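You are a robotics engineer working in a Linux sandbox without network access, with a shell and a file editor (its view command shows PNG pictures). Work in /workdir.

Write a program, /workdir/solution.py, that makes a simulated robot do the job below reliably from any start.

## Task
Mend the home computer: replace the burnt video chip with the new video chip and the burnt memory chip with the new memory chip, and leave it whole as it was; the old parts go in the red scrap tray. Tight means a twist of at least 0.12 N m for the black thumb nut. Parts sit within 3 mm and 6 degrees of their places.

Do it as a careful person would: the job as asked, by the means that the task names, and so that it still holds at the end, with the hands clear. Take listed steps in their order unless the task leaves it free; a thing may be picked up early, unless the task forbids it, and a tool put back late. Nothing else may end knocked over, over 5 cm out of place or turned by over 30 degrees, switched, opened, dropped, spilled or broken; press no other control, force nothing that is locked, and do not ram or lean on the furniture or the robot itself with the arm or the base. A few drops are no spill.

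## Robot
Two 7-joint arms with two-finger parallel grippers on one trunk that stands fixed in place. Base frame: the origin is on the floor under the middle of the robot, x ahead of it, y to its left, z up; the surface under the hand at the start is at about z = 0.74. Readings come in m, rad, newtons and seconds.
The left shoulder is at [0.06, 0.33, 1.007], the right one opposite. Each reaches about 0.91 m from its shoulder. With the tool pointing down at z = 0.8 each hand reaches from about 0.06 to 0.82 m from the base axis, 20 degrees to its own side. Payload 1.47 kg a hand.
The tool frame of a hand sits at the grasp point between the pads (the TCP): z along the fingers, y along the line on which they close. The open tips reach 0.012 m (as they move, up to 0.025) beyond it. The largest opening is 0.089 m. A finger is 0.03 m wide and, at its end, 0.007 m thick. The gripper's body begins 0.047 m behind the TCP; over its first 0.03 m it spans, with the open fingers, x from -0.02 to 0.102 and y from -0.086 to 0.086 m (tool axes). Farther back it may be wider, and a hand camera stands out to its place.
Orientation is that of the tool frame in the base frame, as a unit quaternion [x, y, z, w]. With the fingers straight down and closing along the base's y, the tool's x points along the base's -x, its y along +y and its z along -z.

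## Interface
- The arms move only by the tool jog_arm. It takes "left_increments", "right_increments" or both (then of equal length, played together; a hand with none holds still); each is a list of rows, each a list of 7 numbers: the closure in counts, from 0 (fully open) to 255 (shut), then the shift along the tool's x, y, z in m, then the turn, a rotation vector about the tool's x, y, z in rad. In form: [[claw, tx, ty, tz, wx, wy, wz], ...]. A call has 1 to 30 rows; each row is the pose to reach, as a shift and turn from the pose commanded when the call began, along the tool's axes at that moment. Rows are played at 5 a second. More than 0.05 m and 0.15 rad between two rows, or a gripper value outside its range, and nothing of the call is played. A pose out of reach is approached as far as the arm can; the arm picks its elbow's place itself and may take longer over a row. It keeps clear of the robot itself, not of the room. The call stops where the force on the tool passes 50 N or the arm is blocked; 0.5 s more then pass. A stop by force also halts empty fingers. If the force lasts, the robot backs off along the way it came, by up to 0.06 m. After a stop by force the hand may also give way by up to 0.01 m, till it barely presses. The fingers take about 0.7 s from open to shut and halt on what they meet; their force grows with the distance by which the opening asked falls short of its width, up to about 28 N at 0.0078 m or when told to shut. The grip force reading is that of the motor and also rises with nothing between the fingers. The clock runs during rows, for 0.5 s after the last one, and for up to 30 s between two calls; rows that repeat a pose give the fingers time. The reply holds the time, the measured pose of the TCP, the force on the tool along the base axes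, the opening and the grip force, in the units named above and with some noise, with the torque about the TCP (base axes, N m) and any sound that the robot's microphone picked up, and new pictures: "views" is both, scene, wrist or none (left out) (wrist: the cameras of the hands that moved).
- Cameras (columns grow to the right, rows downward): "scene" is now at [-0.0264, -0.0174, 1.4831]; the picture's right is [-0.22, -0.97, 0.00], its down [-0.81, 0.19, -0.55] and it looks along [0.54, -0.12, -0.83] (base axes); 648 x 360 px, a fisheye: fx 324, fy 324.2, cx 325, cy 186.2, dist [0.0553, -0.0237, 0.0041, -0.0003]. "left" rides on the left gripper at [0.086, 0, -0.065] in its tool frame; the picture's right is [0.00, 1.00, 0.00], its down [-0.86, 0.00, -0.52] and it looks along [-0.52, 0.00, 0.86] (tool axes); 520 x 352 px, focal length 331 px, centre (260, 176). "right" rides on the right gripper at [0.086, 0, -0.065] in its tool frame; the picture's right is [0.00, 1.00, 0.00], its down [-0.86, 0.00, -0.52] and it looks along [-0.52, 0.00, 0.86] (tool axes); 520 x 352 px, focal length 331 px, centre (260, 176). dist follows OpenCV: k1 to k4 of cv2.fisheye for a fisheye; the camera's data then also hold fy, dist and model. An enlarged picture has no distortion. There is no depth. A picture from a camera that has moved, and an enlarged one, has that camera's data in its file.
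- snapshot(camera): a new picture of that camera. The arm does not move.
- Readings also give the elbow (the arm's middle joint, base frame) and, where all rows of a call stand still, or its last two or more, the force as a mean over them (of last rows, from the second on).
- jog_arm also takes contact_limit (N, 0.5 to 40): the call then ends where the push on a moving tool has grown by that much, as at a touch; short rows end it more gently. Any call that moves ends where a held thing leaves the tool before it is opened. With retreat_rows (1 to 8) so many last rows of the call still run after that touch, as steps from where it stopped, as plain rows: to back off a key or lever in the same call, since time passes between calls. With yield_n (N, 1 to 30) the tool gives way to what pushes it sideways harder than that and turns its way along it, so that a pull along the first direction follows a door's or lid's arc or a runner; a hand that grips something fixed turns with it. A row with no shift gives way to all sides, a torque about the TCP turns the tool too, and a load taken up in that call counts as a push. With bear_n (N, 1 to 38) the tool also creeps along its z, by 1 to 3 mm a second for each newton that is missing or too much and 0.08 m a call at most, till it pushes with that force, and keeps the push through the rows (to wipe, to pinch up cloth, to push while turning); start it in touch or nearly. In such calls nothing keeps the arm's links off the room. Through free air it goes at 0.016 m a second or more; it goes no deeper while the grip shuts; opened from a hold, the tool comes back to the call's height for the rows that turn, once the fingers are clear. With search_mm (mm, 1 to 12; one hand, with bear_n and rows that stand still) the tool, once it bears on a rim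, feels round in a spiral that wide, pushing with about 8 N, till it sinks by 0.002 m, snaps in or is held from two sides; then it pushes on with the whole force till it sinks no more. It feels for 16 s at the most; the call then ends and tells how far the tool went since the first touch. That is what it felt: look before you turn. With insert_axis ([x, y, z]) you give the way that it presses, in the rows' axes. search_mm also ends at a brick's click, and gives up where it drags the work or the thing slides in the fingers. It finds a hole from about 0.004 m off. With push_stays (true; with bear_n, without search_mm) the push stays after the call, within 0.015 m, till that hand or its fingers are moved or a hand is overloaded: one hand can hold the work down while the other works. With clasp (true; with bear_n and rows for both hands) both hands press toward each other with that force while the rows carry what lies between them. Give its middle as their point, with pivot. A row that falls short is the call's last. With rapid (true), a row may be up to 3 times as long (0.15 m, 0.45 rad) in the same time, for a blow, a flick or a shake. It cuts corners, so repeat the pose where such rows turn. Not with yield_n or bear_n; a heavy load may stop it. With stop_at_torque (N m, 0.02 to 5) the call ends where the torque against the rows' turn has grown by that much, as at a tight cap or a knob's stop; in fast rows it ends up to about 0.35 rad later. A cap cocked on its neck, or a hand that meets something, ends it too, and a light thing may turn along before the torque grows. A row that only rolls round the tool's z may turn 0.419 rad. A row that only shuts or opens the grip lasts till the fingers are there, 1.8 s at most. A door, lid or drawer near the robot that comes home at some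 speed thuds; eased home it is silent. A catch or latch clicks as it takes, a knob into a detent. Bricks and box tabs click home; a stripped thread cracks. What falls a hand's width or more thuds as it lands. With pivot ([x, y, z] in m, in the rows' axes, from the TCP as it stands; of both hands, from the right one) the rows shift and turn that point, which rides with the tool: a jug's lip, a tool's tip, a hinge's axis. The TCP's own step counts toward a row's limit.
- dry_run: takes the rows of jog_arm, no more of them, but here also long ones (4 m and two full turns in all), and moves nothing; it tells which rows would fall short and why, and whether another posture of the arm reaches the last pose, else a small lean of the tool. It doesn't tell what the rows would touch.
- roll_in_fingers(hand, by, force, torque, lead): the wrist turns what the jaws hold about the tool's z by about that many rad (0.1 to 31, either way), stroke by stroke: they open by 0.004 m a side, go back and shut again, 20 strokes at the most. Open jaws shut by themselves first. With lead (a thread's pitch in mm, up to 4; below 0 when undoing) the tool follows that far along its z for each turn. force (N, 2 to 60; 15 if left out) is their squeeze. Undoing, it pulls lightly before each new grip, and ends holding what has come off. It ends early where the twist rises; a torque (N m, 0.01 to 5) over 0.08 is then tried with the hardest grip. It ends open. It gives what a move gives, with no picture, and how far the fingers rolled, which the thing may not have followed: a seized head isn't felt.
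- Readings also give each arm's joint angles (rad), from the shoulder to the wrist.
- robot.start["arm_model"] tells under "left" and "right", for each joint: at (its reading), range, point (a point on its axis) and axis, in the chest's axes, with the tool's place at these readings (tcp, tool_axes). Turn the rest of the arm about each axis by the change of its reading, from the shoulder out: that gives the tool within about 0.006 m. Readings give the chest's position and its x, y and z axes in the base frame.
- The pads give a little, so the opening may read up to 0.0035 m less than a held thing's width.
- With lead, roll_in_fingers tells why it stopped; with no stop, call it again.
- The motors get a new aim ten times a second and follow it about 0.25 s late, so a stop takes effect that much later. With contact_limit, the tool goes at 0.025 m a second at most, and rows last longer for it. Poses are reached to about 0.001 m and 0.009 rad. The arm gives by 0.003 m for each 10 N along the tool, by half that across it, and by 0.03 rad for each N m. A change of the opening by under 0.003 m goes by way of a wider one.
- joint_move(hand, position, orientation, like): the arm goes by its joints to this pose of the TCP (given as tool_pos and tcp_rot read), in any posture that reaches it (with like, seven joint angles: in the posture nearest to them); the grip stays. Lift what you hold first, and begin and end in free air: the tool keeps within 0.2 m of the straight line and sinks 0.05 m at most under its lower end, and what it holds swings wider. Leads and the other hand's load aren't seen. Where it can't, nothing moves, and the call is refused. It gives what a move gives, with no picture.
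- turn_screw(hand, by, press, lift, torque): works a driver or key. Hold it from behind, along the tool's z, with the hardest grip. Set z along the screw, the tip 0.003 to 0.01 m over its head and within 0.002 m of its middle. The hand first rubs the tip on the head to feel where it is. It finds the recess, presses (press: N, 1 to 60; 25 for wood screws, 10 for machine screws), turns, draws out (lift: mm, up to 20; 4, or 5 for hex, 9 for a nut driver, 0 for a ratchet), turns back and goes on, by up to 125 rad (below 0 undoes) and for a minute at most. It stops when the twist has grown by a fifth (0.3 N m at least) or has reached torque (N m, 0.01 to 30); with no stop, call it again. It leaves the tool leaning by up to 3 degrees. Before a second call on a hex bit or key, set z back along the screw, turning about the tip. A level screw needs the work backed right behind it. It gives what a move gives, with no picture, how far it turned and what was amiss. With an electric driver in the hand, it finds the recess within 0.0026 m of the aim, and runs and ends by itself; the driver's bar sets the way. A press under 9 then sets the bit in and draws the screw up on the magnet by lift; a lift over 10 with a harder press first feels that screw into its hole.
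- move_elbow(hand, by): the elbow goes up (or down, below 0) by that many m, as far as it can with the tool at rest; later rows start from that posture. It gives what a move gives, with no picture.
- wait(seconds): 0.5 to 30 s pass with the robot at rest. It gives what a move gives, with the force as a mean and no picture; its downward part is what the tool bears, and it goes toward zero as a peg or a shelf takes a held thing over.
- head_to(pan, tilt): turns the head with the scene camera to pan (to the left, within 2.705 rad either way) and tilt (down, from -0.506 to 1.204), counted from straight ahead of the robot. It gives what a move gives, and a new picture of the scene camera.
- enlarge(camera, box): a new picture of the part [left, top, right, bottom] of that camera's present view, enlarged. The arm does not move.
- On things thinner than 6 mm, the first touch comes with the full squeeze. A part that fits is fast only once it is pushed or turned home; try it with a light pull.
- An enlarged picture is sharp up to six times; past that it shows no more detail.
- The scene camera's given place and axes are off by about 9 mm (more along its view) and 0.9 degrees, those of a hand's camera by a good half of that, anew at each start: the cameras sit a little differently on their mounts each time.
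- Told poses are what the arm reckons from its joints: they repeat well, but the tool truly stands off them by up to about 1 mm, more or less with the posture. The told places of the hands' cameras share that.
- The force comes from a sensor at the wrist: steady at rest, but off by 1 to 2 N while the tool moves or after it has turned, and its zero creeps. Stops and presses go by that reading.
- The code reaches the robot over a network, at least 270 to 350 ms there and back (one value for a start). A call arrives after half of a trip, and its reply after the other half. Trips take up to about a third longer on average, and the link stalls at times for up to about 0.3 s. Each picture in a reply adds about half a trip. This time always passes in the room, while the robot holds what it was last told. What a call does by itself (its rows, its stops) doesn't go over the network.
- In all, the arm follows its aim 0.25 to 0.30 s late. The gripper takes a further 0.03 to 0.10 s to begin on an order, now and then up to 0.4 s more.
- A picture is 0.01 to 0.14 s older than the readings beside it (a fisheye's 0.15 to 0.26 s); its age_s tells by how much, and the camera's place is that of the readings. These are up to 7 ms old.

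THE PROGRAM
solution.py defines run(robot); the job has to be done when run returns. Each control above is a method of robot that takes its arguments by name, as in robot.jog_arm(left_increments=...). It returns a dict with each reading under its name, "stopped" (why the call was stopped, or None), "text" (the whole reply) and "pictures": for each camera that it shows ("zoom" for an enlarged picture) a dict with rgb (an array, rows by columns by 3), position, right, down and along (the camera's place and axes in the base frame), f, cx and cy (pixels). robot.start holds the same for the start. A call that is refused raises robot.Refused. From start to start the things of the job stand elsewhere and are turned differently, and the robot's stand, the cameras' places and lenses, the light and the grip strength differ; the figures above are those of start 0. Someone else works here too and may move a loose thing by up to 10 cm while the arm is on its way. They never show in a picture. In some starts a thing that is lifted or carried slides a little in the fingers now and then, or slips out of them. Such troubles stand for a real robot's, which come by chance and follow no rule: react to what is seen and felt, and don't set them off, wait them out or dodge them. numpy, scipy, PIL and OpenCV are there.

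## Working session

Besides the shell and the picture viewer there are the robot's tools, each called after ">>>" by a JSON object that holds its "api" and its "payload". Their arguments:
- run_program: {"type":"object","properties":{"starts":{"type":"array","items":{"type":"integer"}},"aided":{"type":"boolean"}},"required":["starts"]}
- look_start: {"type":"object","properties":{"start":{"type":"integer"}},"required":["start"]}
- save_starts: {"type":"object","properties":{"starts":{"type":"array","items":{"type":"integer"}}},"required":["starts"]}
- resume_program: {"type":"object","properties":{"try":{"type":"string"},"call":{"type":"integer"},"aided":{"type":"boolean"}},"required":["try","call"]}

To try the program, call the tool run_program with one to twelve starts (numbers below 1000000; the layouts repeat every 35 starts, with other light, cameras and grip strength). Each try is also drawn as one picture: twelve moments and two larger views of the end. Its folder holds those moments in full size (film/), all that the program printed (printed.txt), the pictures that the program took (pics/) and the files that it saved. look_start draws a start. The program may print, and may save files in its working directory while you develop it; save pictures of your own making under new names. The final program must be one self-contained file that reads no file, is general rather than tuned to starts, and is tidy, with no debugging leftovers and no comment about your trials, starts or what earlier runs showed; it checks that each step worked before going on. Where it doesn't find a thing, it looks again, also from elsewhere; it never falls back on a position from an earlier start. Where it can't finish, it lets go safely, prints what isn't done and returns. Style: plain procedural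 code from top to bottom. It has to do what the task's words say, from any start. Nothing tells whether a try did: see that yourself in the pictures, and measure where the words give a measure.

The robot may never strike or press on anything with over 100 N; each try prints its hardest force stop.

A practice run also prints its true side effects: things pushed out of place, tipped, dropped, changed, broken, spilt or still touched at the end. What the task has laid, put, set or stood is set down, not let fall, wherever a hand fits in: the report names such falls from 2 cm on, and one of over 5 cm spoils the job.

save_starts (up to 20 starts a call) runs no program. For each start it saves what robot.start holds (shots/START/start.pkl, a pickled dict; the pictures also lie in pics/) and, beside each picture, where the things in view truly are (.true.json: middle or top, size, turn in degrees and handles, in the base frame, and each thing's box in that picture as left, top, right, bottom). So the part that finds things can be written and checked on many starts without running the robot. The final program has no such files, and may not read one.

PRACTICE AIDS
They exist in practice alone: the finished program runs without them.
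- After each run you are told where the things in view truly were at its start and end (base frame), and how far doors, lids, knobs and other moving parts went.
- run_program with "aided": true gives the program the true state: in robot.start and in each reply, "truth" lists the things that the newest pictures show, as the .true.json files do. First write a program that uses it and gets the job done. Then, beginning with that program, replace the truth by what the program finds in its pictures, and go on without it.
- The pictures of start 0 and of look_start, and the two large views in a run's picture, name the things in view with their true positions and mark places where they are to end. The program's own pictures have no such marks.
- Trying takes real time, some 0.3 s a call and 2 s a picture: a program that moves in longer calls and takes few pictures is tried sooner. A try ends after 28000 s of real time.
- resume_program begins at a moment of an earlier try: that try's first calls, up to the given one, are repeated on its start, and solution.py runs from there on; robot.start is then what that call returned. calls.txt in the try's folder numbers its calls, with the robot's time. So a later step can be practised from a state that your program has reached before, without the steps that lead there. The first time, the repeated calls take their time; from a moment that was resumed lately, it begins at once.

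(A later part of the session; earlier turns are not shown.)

View /workdir/tmp/a.png

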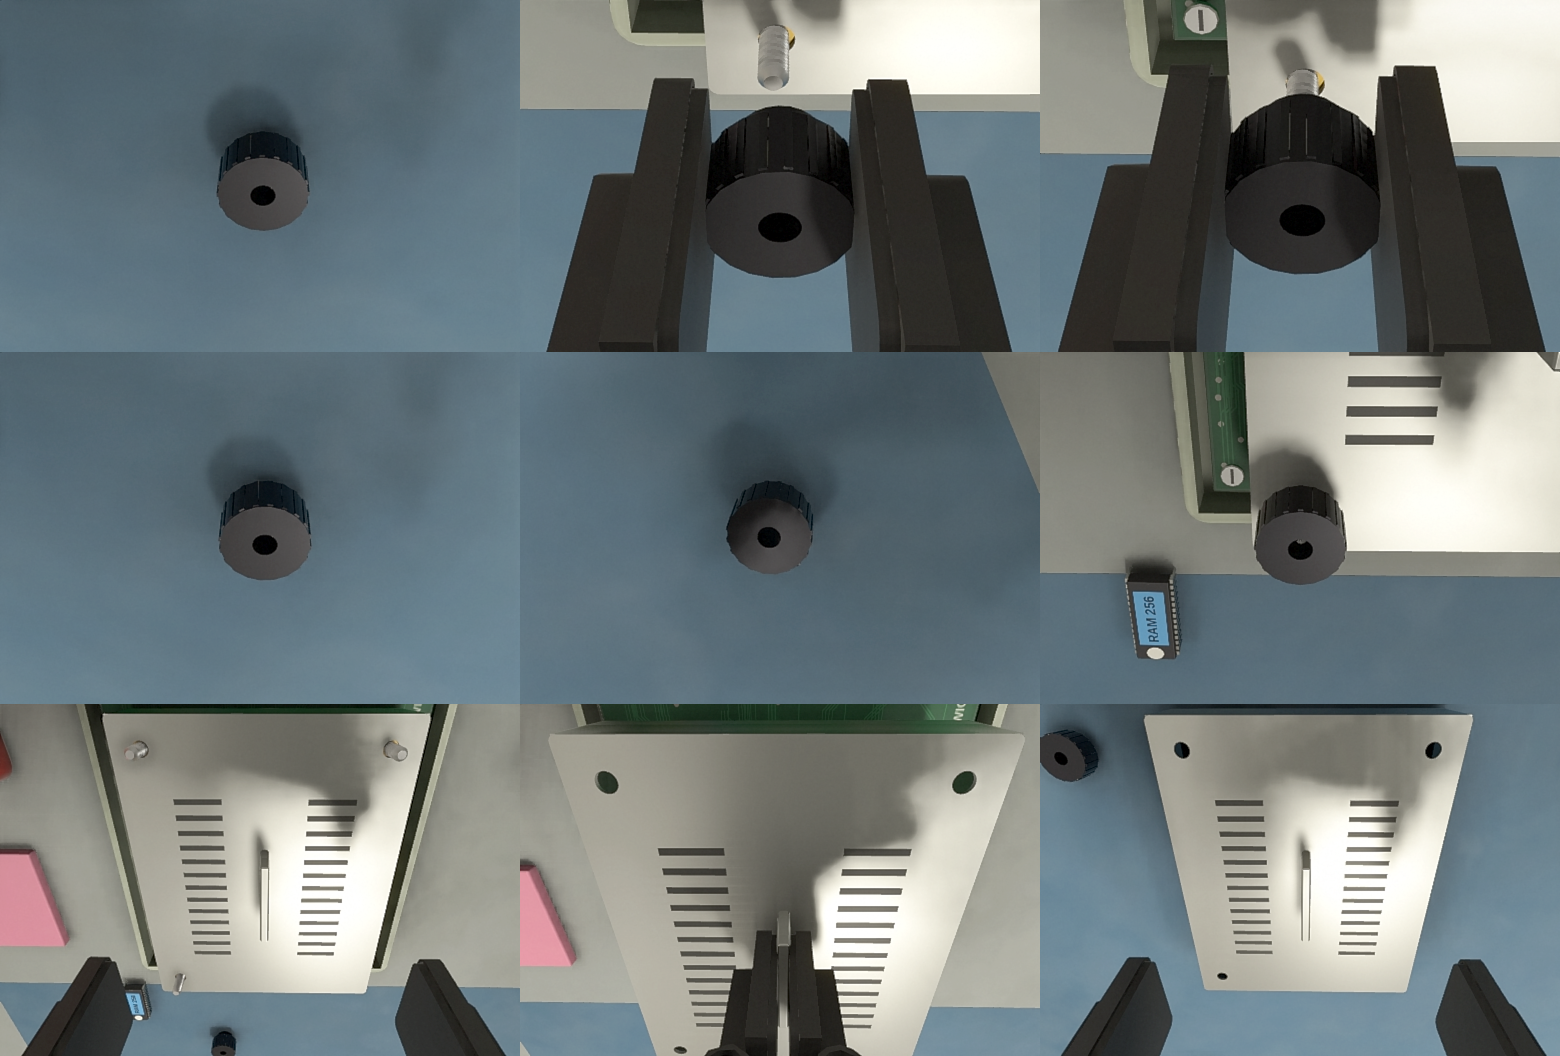

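```bash
cd /workdir && ls && wc -l src/*.py && cat src/a_models.py src/b_robot.py
```

```text
alltruth.py
build.sh
dev_tail.py
dv.py
ed.py
lg.sh
lib0.py
mont.py
mv.sh
pics
rect.py
runs
shots
solution.py
src
start0
t1.py
t2.py
t3.py
t4.py
t5.py
tab.py
tmp
  223 src/a_models.py
  247 src/b_robot.py
  280 src/c_vision.py
  223 src/d_finding.py
  412 src/e_handling.py
 1385 total
"""Mend the home computer: swap its burnt video and memory chips and close it again.

Poses are 4 x 4 matrices. A part's frame lies in the middle of its foot, with x along
its long side and z up. The computer's frame lies on the bench, under the middle of
its shield. Shapes are written in mm; everything else is in m, rad and N.
"""
import itertools

import cv2
import numpy as np
from scipy.spatial.transform import Rotation

MM = 0.001
DEG = np.pi / 180
UP = np.array([0.0, 0.0, 1.0])


# ---------------------------------------------------------------- geometry

def frame(place=(0, 0, 0), turn=(0, 0, 0)):
    """A pose from a position and a rotation vector."""
    pose = np.eye(4)
    pose[:3, :3] = cv2.Rodrigues(np.array(turn, float))[0]
    pose[:3, 3] = place
    return pose


def turn_of(pose):
    return Rotation.from_matrix(pose[:3, :3]).as_rotvec()


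def between(first, second):
    """The second pose, seen from the first."""
    return np.linalg.inv(first) @ second


def placed(pose, points):
    return np.asarray(points) @ pose[:3, :3].T + pose[:3, 3]


def moved(pose, shift=(0, 0, 0), turn=(0, 0, 0)):
    """The pose shifted along, and turned in place about, the base axes."""
    result = frame(turn=turn) @ pose
    result[:3, 3] = pose[:3, 3] + shift
    return result


def at_height(pose, z):
    return moved(pose, UP * (z - pose[2, 3]))


def yaw_of(pose):
    return np.arctan2(pose[1, 0], pose[0, 0])


def tilt_of(pose):
    return np.arccos(np.clip(pose[2, 2], -1, 1))


def apart(first, second):
    """The level distance between two poses."""
    return np.linalg.norm(first[:2, 3] - second[:2, 3])


def wrapped(angle):
    return (angle + np.pi) % (2 * np.pi) - np.pi


def pointing(place, yaw, lean=(0, 0, 0)):
    """A tool pose with the fingers down and the camera toward yaw, then leaned over."""
    return frame(place, lean) @ frame(turn=UP * yaw) @ frame(turn=(np.pi, 0, 0))


def yaw_and_lean(pose):
    """The yaw and the lean from which pointing() makes this tool pose."""
    axis = np.array([pose[1, 2], -pose[0, 2], 0])
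    lean = axis * np.arccos(np.clip(-pose[2, 2], -1, 1)) / (np.linalg.norm(axis) + 1e-12)
    return yaw_of(frame(turn=-lean) @ pose), lean


def angle_between(first, second):
    return np.arccos(np.clip(((first[:3, :3] * second[:3, :3]).sum() - 1) / 2, -1, 1))


def box(x0, x1, y0, y1, z0, z1):
    return np.array(list(itertools.product((x0, x1), (y0, y1), {z0, z1}))) * MM


def disc(x, y, radius, z0, z1):
    angles = np.arange(24) * np.pi / 12
    return np.array([(x + radius * np.cos(a), y + radius * np.sin(a), z)
                     for a in angles for z in {z0, z1}]) * MM


def lattice(corners, spacing):
    """Points that fill the box round the corners."""
    sides = [np.linspace(low, high, int(np.ceil((high - low) / spacing)) + 1)
             for low, high in zip(corners.min(axis=0), corners.max(axis=0))]
    return np.stack(np.meshgrid(*sides), axis=-1).reshape(-1, 3)


# ---------------------------------------------------------------- the things of the job
# A shape is (corners of a convex solid, colour, tint). The tint is the mix of red, green
# and blue in which its outline stands out; without one the outline is not measured.
# Shapes are listed from the bottom up.

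BENCH, BLACK, WHITE, TIN = (135, 140, 140), (38, 38, 42), (215, 215, 215), (160, 160, 160)
YELLOW, SKY, LIME, PINK = (185, 150, 45), (75, 145, 200), (95, 170, 100), (190, 115, 150)
GREEN, BLUE, RED, BROWN = (30, 85, 50), (45, 75, 150), (150, 38, 36), (115, 72, 45)
LIGHT, DARK = (0.3, 0.5, 0.2), (-0.3, -0.5, -0.2)
REDDER, BLUER, UNBLUE = (1.0, -1.0, 0.0), (0.0, -1.0, 1.0), (0.0, 0.0, -1.0)
STUDS = {"far left nut": (-62, 48), "far right nut": (62, 48), "near nut": (62, -48)}
VIDEO_SOCKET, MEMORY_SOCKET = (-4, 36), (-6, -35)
SHIELD_TOP, TRAY_FLOOR = 43, 4
THINGS = {}


def shifted(shapes, x, y, z):
    return [(points + np.array([x, y, z]) * MM, colour, tint) for points, colour, tint in shapes]


def chip_shapes(length, colour, burnt=False):
    half = length / 2
    shapes = [(box(0.5 - half, half - 0.5, -8, 8, 0, 5), (70, 72, 74), None),
              (box(-half, half, -7, 7, 4, 9), BLACK, None),
              (box(-0.29 * length, 0.395 * length, -5.1, 5.1, 9, 9), colour, LIGHT),
              (disc(3.6 - half, 0, 2.95, 9, 9), WHITE, LIGHT)]
    if burnt:
        for size, shade in ((7, BROWN), (5, (60, 48, 45))):
            blotch = disc(0, 0, size, 9, 9) * [length / 28, 1, 1]
            shapes.append((blotch + [0.08 * length * MM, 0, 0], shade, None))
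    return shapes


def shield_shapes():
    shapes = [(box(-74, 74, -60, 60, 0, 31), TIN, None)]
    for x, y in itertools.product(range(-44, 41, 7), (-28, 28)):
        shapes.append((box(x, x + 2.5, y - 10, y + 10, 31, 31), (60, 60, 60), DARK))
    shapes += [(disc(x, y, 3.5, 31, 31), (60, 60, 60), DARK) for x, y in STUDS.values()]
    return shapes + [(box(-20, 20, -2, 2, 31, 49), TIN, None)]


def nut_shapes():
    return [(disc(0, 0, 10, 0, 16), (26, 26, 29), DARK), (disc(0, 0, 8.5, 16, 16), BLACK, None),
            (disc(0, 0, 2.75, 16, 16), (12, 12, 12), DARK)]


def sink_shapes():
    fins = [(box(-19, 19, y - 0.95, y + 0.95, 18, 18), (140, 50, 42), (1.0, -0.5, 0.0))
            for y in range(-10, 11, 5)]
    return [(box(-19, 19, -11, 11, 4, 18), (75, 22, 18), None)] + fins


def clock_shapes():
    return [(box(-45, 45, -15, 15, 5, 6.6), BLUE, BLUER),
            (box(-37.5, -30.5, -10, 10, 6.6, 9.4), BLACK, UNBLUE),
            (box(-26.5, -19.5, -10, 10, 6.6, 9.4), BLACK, UNBLUE),
            (disc(30, 0, 6, 9.6, 9.6), (170, 170, 175), (1.0, 0.0, 0.0)),
            (box(-10, 14, -12, 12, 6.6, 15), BLACK, UNBLUE)]


def tray_shapes():
    rim = np.vstack([disc(x, y, 8, 22, 22) for x in (-53.8, 53.8) for y in (-36.3, 36.3)])
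    return [(np.vstack([rim, rim * [1, 1, 0]]), RED, REDDER),
            (box(-57, 57, -39, 39, TRAY_FLOOR, TRAY_FLOOR), RED, None)]


def computer_shapes():
    return ([(box(-82, 152, -76, 76, 0, 18), (160, 170, 155), None),
             (box(-78, 148, -72, 72, 12, 12), GREEN, None),
             (box(112, 144, 26, 68, 12, 30), TIN, None)]
            + shifted(chip_shapes(36, PINK), 114, -38, 13)
            + shifted(chip_shapes(36, LIME), 114, -2, 13)
            + shifted(chip_shapes(51, WHITE), -4, 1, 13)
            + [(disc(x, y, 4, 12, 55), (80, 85, 30), None) for x, y in STUDS.values()])


def shut_computer_shapes():
    nuts = [shape for x, y in STUDS.values() for shape in shifted(nut_shapes(), x, y, SHIELD_TOP)]
    return computer_shapes() + shifted(shield_shapes(), 0, 0, 12) + nuts


def add_thing(name, shapes):
    """Enter a thing; its pose is None till it is seen, and is sure once it is measured."""
    points = np.vstack([shape[0] for shape in shapes]) / MM
    (x0, y0, _), (x1, y1, top) = points.min(axis=0), points.max(axis=0)
    THINGS[name] = {"shapes": shapes, "bounds": box(x0, x1, y0, y1, 0, top), "top": top * MM,
                    "radius": np.linalg.norm(points[:, :2], axis=1).max() * MM,
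                    "pose": None, "sure": False}


def add_part(name, shapes, hold, tips, seat, entry):
    """Enter a part of the computer.

    hold is the box that the fingers take, with their tips that many mm above the foot.
    seat is its place in the computer; entry is how far above that it starts to go in.
    """
    add_thing(name, shapes)
    THINGS[name].update(hold=box(*hold), tips=tips * MM, seat=frame(np.array(seat) * MM),
                        entry=entry * MM, seated=False)


def list_things():
    THINGS.clear()
    add_thing("computer", computer_shapes())
    add_thing("scrap tray", tray_shapes())
    add_thing("chip pad", [(box(-35.5, 35.5, -37.5, 37.5, 0, 8), PINK, REDDER)])
    for name, stud in STUDS.items():
        add_part(name, nut_shapes(), (-10, 10, -10, 10, 0, 16), 3, (*stud, SHIELD_TOP), 11.6)
    add_part("shield", shield_shapes(), (-20, 20, -2, 2, 31, 49), 34.5, (0, 0, 12), 13)
    add_part("heat sink", sink_shapes(), (-19, 19, -11, 11, 4, 18), 7, (*VIDEO_SOCKET, 18), 4.8)
    add_part("clock board", clock_shapes(), (-10, 14, -12, 12, 6.6, 15), 8, (*MEMORY_SOCKET, 21), 4.8)
    for kind, length, colour, socket in (("video", 51, YELLOW, VIDEO_SOCKET),
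                                         ("memory", 36, SKY, MEMORY_SOCKET)):
        for state in ("burnt", "new"):
            add_part(f"{state} {kind} chip", chip_shapes(length, colour, state == "burnt"),
                     (-length / 2, length / 2, -8, 8, 2, 9), 5.2, (*socket, 13), 4.5)


def seat_of(name):
    return THINGS["computer"]["pose"] @ THINGS[name]["seat"]


# ---------------------------------------------------------------- the robot and the room round it

SIDE = {"left": 1, "right": -1}
BENCH_Z = 0.74
ARM_LENGTH, WRIST_BACK, WRIST_ASIDE, WRIST_RANGE = 0.645, 0.247, 0.076, 2.8
FULL_OPENING, FINGER_HALF_WIDTH = 0.0889, 0.015
CAMERA_MOUNT = (0.086, 0, -0.065)
MAP_MIDDLE, MAP_REACH, MAP_CELL = np.array([0.6, 0, BENCH_Z]), 0.7, 2 * MM

READING = {}   # the newest readings
SOUNDS = []    # what the microphone has picked up
SHOULDER = {}  # per hand
AIM = {}       # per hand: the commanded pose
OPENING = {}   # per hand: the commanded opening
BIAS = {}      # per camera or hand: the shift that makes their told places agree
HELD = {}      # hand, name and grip (the pose in the tool frame) of the part being carried
PLAIN = {}     # "bench": a map of where the bench is bare


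class Setback(Exception):
    """A step went wrong, but may be tried again."""


def note(reply):
    READING.update(reply)
    SOUNDS.extend(line for line in reply["text"].splitlines() if line.startswith("heard"))
    return reply


def tool_of(hand):
    """The measured pose of the tool."""
    turn = Rotation.from_quat(READING[hand + "_tcp_rot"]).as_rotvec()
    return frame(READING[hand + "_tool_pos"] + BIAS[hand], turn)


def wrist_of(hand):
    """The angle of the last joint, counted so that it grows with the tool's yaw."""
    return SIDE[hand] * READING[hand + "_joint angles"][6]


def usual_yaw(hand):
    """The yaw that has the hand's camera on its inner side."""
    return -SIDE[hand] * np.pi / 2


def bearing(hand, pose):
    return np.arctan2(pose[1, 3] - SHOULDER[hand][1], pose[0, 3] - SHOULDER[hand][0])


def tip_reach(opening):
    """How far the fingertips stand out beyond the TCP."""
    return np.sqrt(0.055 ** 2 - (opening / 2 - 0.009) ** 2) - 0.030


def finger_blocks(opening):
    tip, half = tip_reach(opening) / MM, opening / 2 / MM
    return [box(-wide, wide, side * half, side * (half + thick), -47, tip - back)
            for side in (-1, 1) for wide, thick, back in ((15, 7, 0), (15, 13, 17), (16, 22, 42))]


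def hand_points(opening):
    blocks = finger_blocks(opening) + [box(-20, 102, -86, 86, -55, -47), box(-45, 115, -50, 50, -85, -77)]
    return np.vstack([lattice(block, 8 * MM) for block in blocks])


def spare_reach(hand, pose):
    """How much farther the arm could stretch with the tool in this pose."""
    way = pose[:3, 3] - WRIST_BACK * pose[:3, 2] - SHOULDER[hand]
    along = way @ pose[:3, 2]
    return ARM_LENGTH - np.hypot(np.sqrt(way @ way - along ** 2) - WRIST_ASIDE, along)


def in_reach(hand, pose):
    """The pose, leaned about the fingertips by as little as the arm needs to get there."""
    tips = placed(pose, UP * tip_reach(0))
    axis = np.array([np.sin(bearing(hand, pose)), -np.cos(bearing(hand, pose)), 0])
    step = frame(tips, axis * 0.5 * DEG) @ frame(-tips)
    while spare_reach(hand, pose) < 0 and pose[2, 2] < -0.4:
        pose = step @ pose
    return pose


def strain(hand, pose):
    """How awkward a pose is for the arm; infinite where it should not go."""
    yaw, lean = yaw_and_lean(pose)
    wrist = abs(wrapped(yaw - bearing(hand, pose) + 0.3 * SIDE[hand]))
    farthest = max(thing["pose"][0, 3] for thing in THINGS.values() if thing["pose"] is not None)
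    beyond = placed(pose, box(-20, 110, -60, 60, -47, -47))[:, 0].max() - farthest
    if wrist > 2.65 or beyond > 0.09 or spare_reach(hand, pose) < 0:
        return np.inf
    return np.linalg.norm(lean) + 0.05 * wrist ** 2 + 0.1 * at_rest(hand)


def rest_pose(hand):
    return pointing((0.30, 0.52 * SIDE[hand], 1.0), usual_yaw(hand))


def at_rest(hand):
    return apart(AIM[hand], rest_pose(hand)) < 0.02


def hand_for(pose):
    """The hand that is best placed to work at this pose."""
    if HELD:
        return HELD["hand"]
    return max(SIDE, key=lambda hand: min(spare_reach(hand, pointing(pose[:3, 3], 0)), 0.02)
               - 0.03 * at_rest(hand) + 0.01 * SIDE[hand] * pose[1, 3])


def cells(points):
    """The columns and rows of the maps at which these points lie."""
    last = 2 * round(MAP_REACH / MAP_CELL)
    return np.clip(np.round((points[:, :2] - MAP_MIDDLE[:2]) / MAP_CELL) + last // 2, 0, last).astype(np.int32)


def height_map(margin, without=None):
    """How high the known things stand over the bench, each grown sideways by margin."""
    heights = np.full((2 * round(MAP_REACH / MAP_CELL) + 1,) * 2, BENCH_Z, np.float32)
    for name, thing in THINGS.items():
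        if thing["pose"] is not None and name not in (without, HELD.get("name")):
            layer = np.zeros_like(heights)
            for points, _, _ in thing["shapes"]:
                corners = placed(thing["pose"], points)
                cv2.fillConvexPoly(layer, cv2.convexHull(cells(corners)), corners[:, 2].max())
            heights = np.maximum(heights, layer)
    size = 2 * round(margin / MAP_CELL) + 1
    return cv2.dilate(heights, cv2.getStructuringElement(cv2.MORPH_ELLIPSE, (size, size)))


def clearance(heights, pose, points):
    """How far the points, fixed to this pose, could sink before they touch anything."""
    points = placed(pose, points)
    columns, rows = cells(points).T
    return (points[:, 2] - heights[rows, columns]).min()


# ---------------------------------------------------------------- moving

def jog(robot, hand, rows, **options):
    """Play rows of (opening, shift, turn) and keep track of the commanded pose."""
    table = [[round(255 * max(1 - opening / FULL_OPENING, 0)), *map(float, shift), *map(float, turn)]
             for opening, shift, turn in rows]
    reply = note(robot.jog_arm(**{hand + "_increments": table}, **options))
    OPENING[hand], shift, turn = rows[-1]
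    if "row's line" in reply["text"] and np.linalg.norm(turn) < 0.02 < 10 * np.linalg.norm(shift):
        way = AIM[hand][:3, :3] @ shift / np.linalg.norm(shift)
        AIM[hand] = moved(AIM[hand], way * (way @ (tool_of(hand) - AIM[hand])[:3, 3]))
    elif reply["stopped"] or "out of reach" in reply["text"]:
        AIM[hand] = tool_of(hand)
    else:
        AIM[hand] = AIM[hand] @ frame(shift, turn)
        AIM[hand] = frame(AIM[hand][:3, 3], turn_of(AIM[hand]))
    if HELD.get("hand") == hand:
        check_hold(robot, hand, reply)
    return reply


def check_hold(robot, hand, reply):
    """Notice a part that has slipped out, and keep in mind where that was."""
    if "left the tool" in reply["text"]:
        note(robot.wait(seconds=1.0))
    if READING[hand + "_opening"] < 1.5 * MM:
        name, last = HELD["name"], tool_of(hand) @ HELD["grip"]
        fall = clearance(height_map(0), last, np.zeros((1, 3)))
        THINGS[name].update(pose=frame(last[:3, 3] - UP * fall, UP * yaw_of(last)), sure=False)
        HELD.clear()
        raise Setback(f"the {name} slipped out of the fingers")


def set_opening(robot, hand, opening):
    jog(robot, hand, [(opening, (0, 0, 0), (0, 0, 0))])


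def path(hand, goal, stride):
    """Poses on the straight way to goal, turning the way that the last joint allows."""
    start = AIM[hand]
    (yaw, lean), (goal_yaw, goal_lean) = yaw_and_lean(start), yaw_and_lean(goal)
    turn = wrapped(goal_yaw - yaw)
    wrist = wrist_of(hand) + turn - bearing(hand, goal) + bearing(hand, start)
    turn += wrapped(wrist) - wrist
    shift, tip = goal[:3, 3] - start[:3, 3], goal_lean - lean
    count = int(max(np.linalg.norm(shift) / stride, (abs(turn) + np.linalg.norm(tip)) / 0.145)) + 1
    return [pointing(start[:3, 3] + share * shift, yaw + share * turn, lean + share * tip)
            for share in np.arange(1, count + 1) / count]


def glide(robot, hand, goal, opening=None, **options):
    """Move straight to goal. Tells whether a touch, asked for by contact_limit, ended it."""
    opening = OPENING[hand] if opening is None else opening
    for _ in range(8):
        steps = [between(AIM[hand], pose) for pose in path(hand, goal, 0.025 if HELD else 0.045)]
        reply = jog(robot, hand, [(opening, step[:3, 3], turn_of(step)) for step in steps[:20]], **options)
        if reply["stopped"] and "left the tool" not in reply["text"]:
            if options:
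                return True
            raise Setback(f"the {hand} arm was stopped: {reply['stopped']}")
        if len(steps) <= 20 and not reply["stopped"]:
            break
    if np.linalg.norm((tool_of(hand) - goal)[:3, 3]) > 0.01 or angle_between(tool_of(hand), goal) > 5 * DEG:
        raise Setback(f"the {hand} arm did not get to its goal")
    return False


def settle(robot, hand, goal):
    """Take out what is left of the error after a move to goal."""
    tips = UP * tip_reach(0)
    for _ in range(3):
        now = tool_of(hand)
        if np.linalg.norm(placed(now, tips) - placed(goal, tips)) < 0.4 * MM and angle_between(now, goal) < 0.4 * DEG:
            break
        AIM[hand] = now
        glide(robot, hand, goal)
    AIM[hand] = goal


def travel(robot, hand, goal, opening=None):
    """Go up, across and down to goal, clear of all known things and of the other hand."""
    for other in SIDE:
        if other != hand and apart(goal, rest_pose(hand)) > 0.02:
            rest(robot, other)
    points = hand_points(READING[hand + "_opening"])
    if opening is not None:
        points = np.vstack([points, hand_points(opening)])
    if HELD.get("hand") == hand:
        points = np.vstack([points, placed(HELD["grip"], lattice(THINGS[HELD["name"]]["bounds"], 8 * MM))])
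    heights = np.maximum(height_map(12 * MM), BENCH_Z + 15 * MM)
    start, goal = AIM[hand], in_reach(hand, goal)
    level = 12 * MM + max(pose[2, 3] - clearance(heights, pose, points)
                          for pose in [start] + path(hand, goal, 0.01))
    if level > start[2, 3] + 2 * MM:
        glide(robot, hand, in_reach(hand, at_height(start, level)))
    if level > goal[2, 3] + 2 * MM:
        glide(robot, hand, in_reach(hand, at_height(goal, level)), opening)
    glide(robot, hand, goal, opening)


def rest(robot, hand):
    """Take an empty hand out of the way."""
    if not at_rest(hand):
        travel(robot, hand, rest_pose(hand))


def feel_down(robot, hand, depth, force):
    """Lower the tool by depth at the most; tells whether it met that force."""
    return glide(robot, hand, moved(AIM[hand], -UP * depth), contact_limit=force)
```

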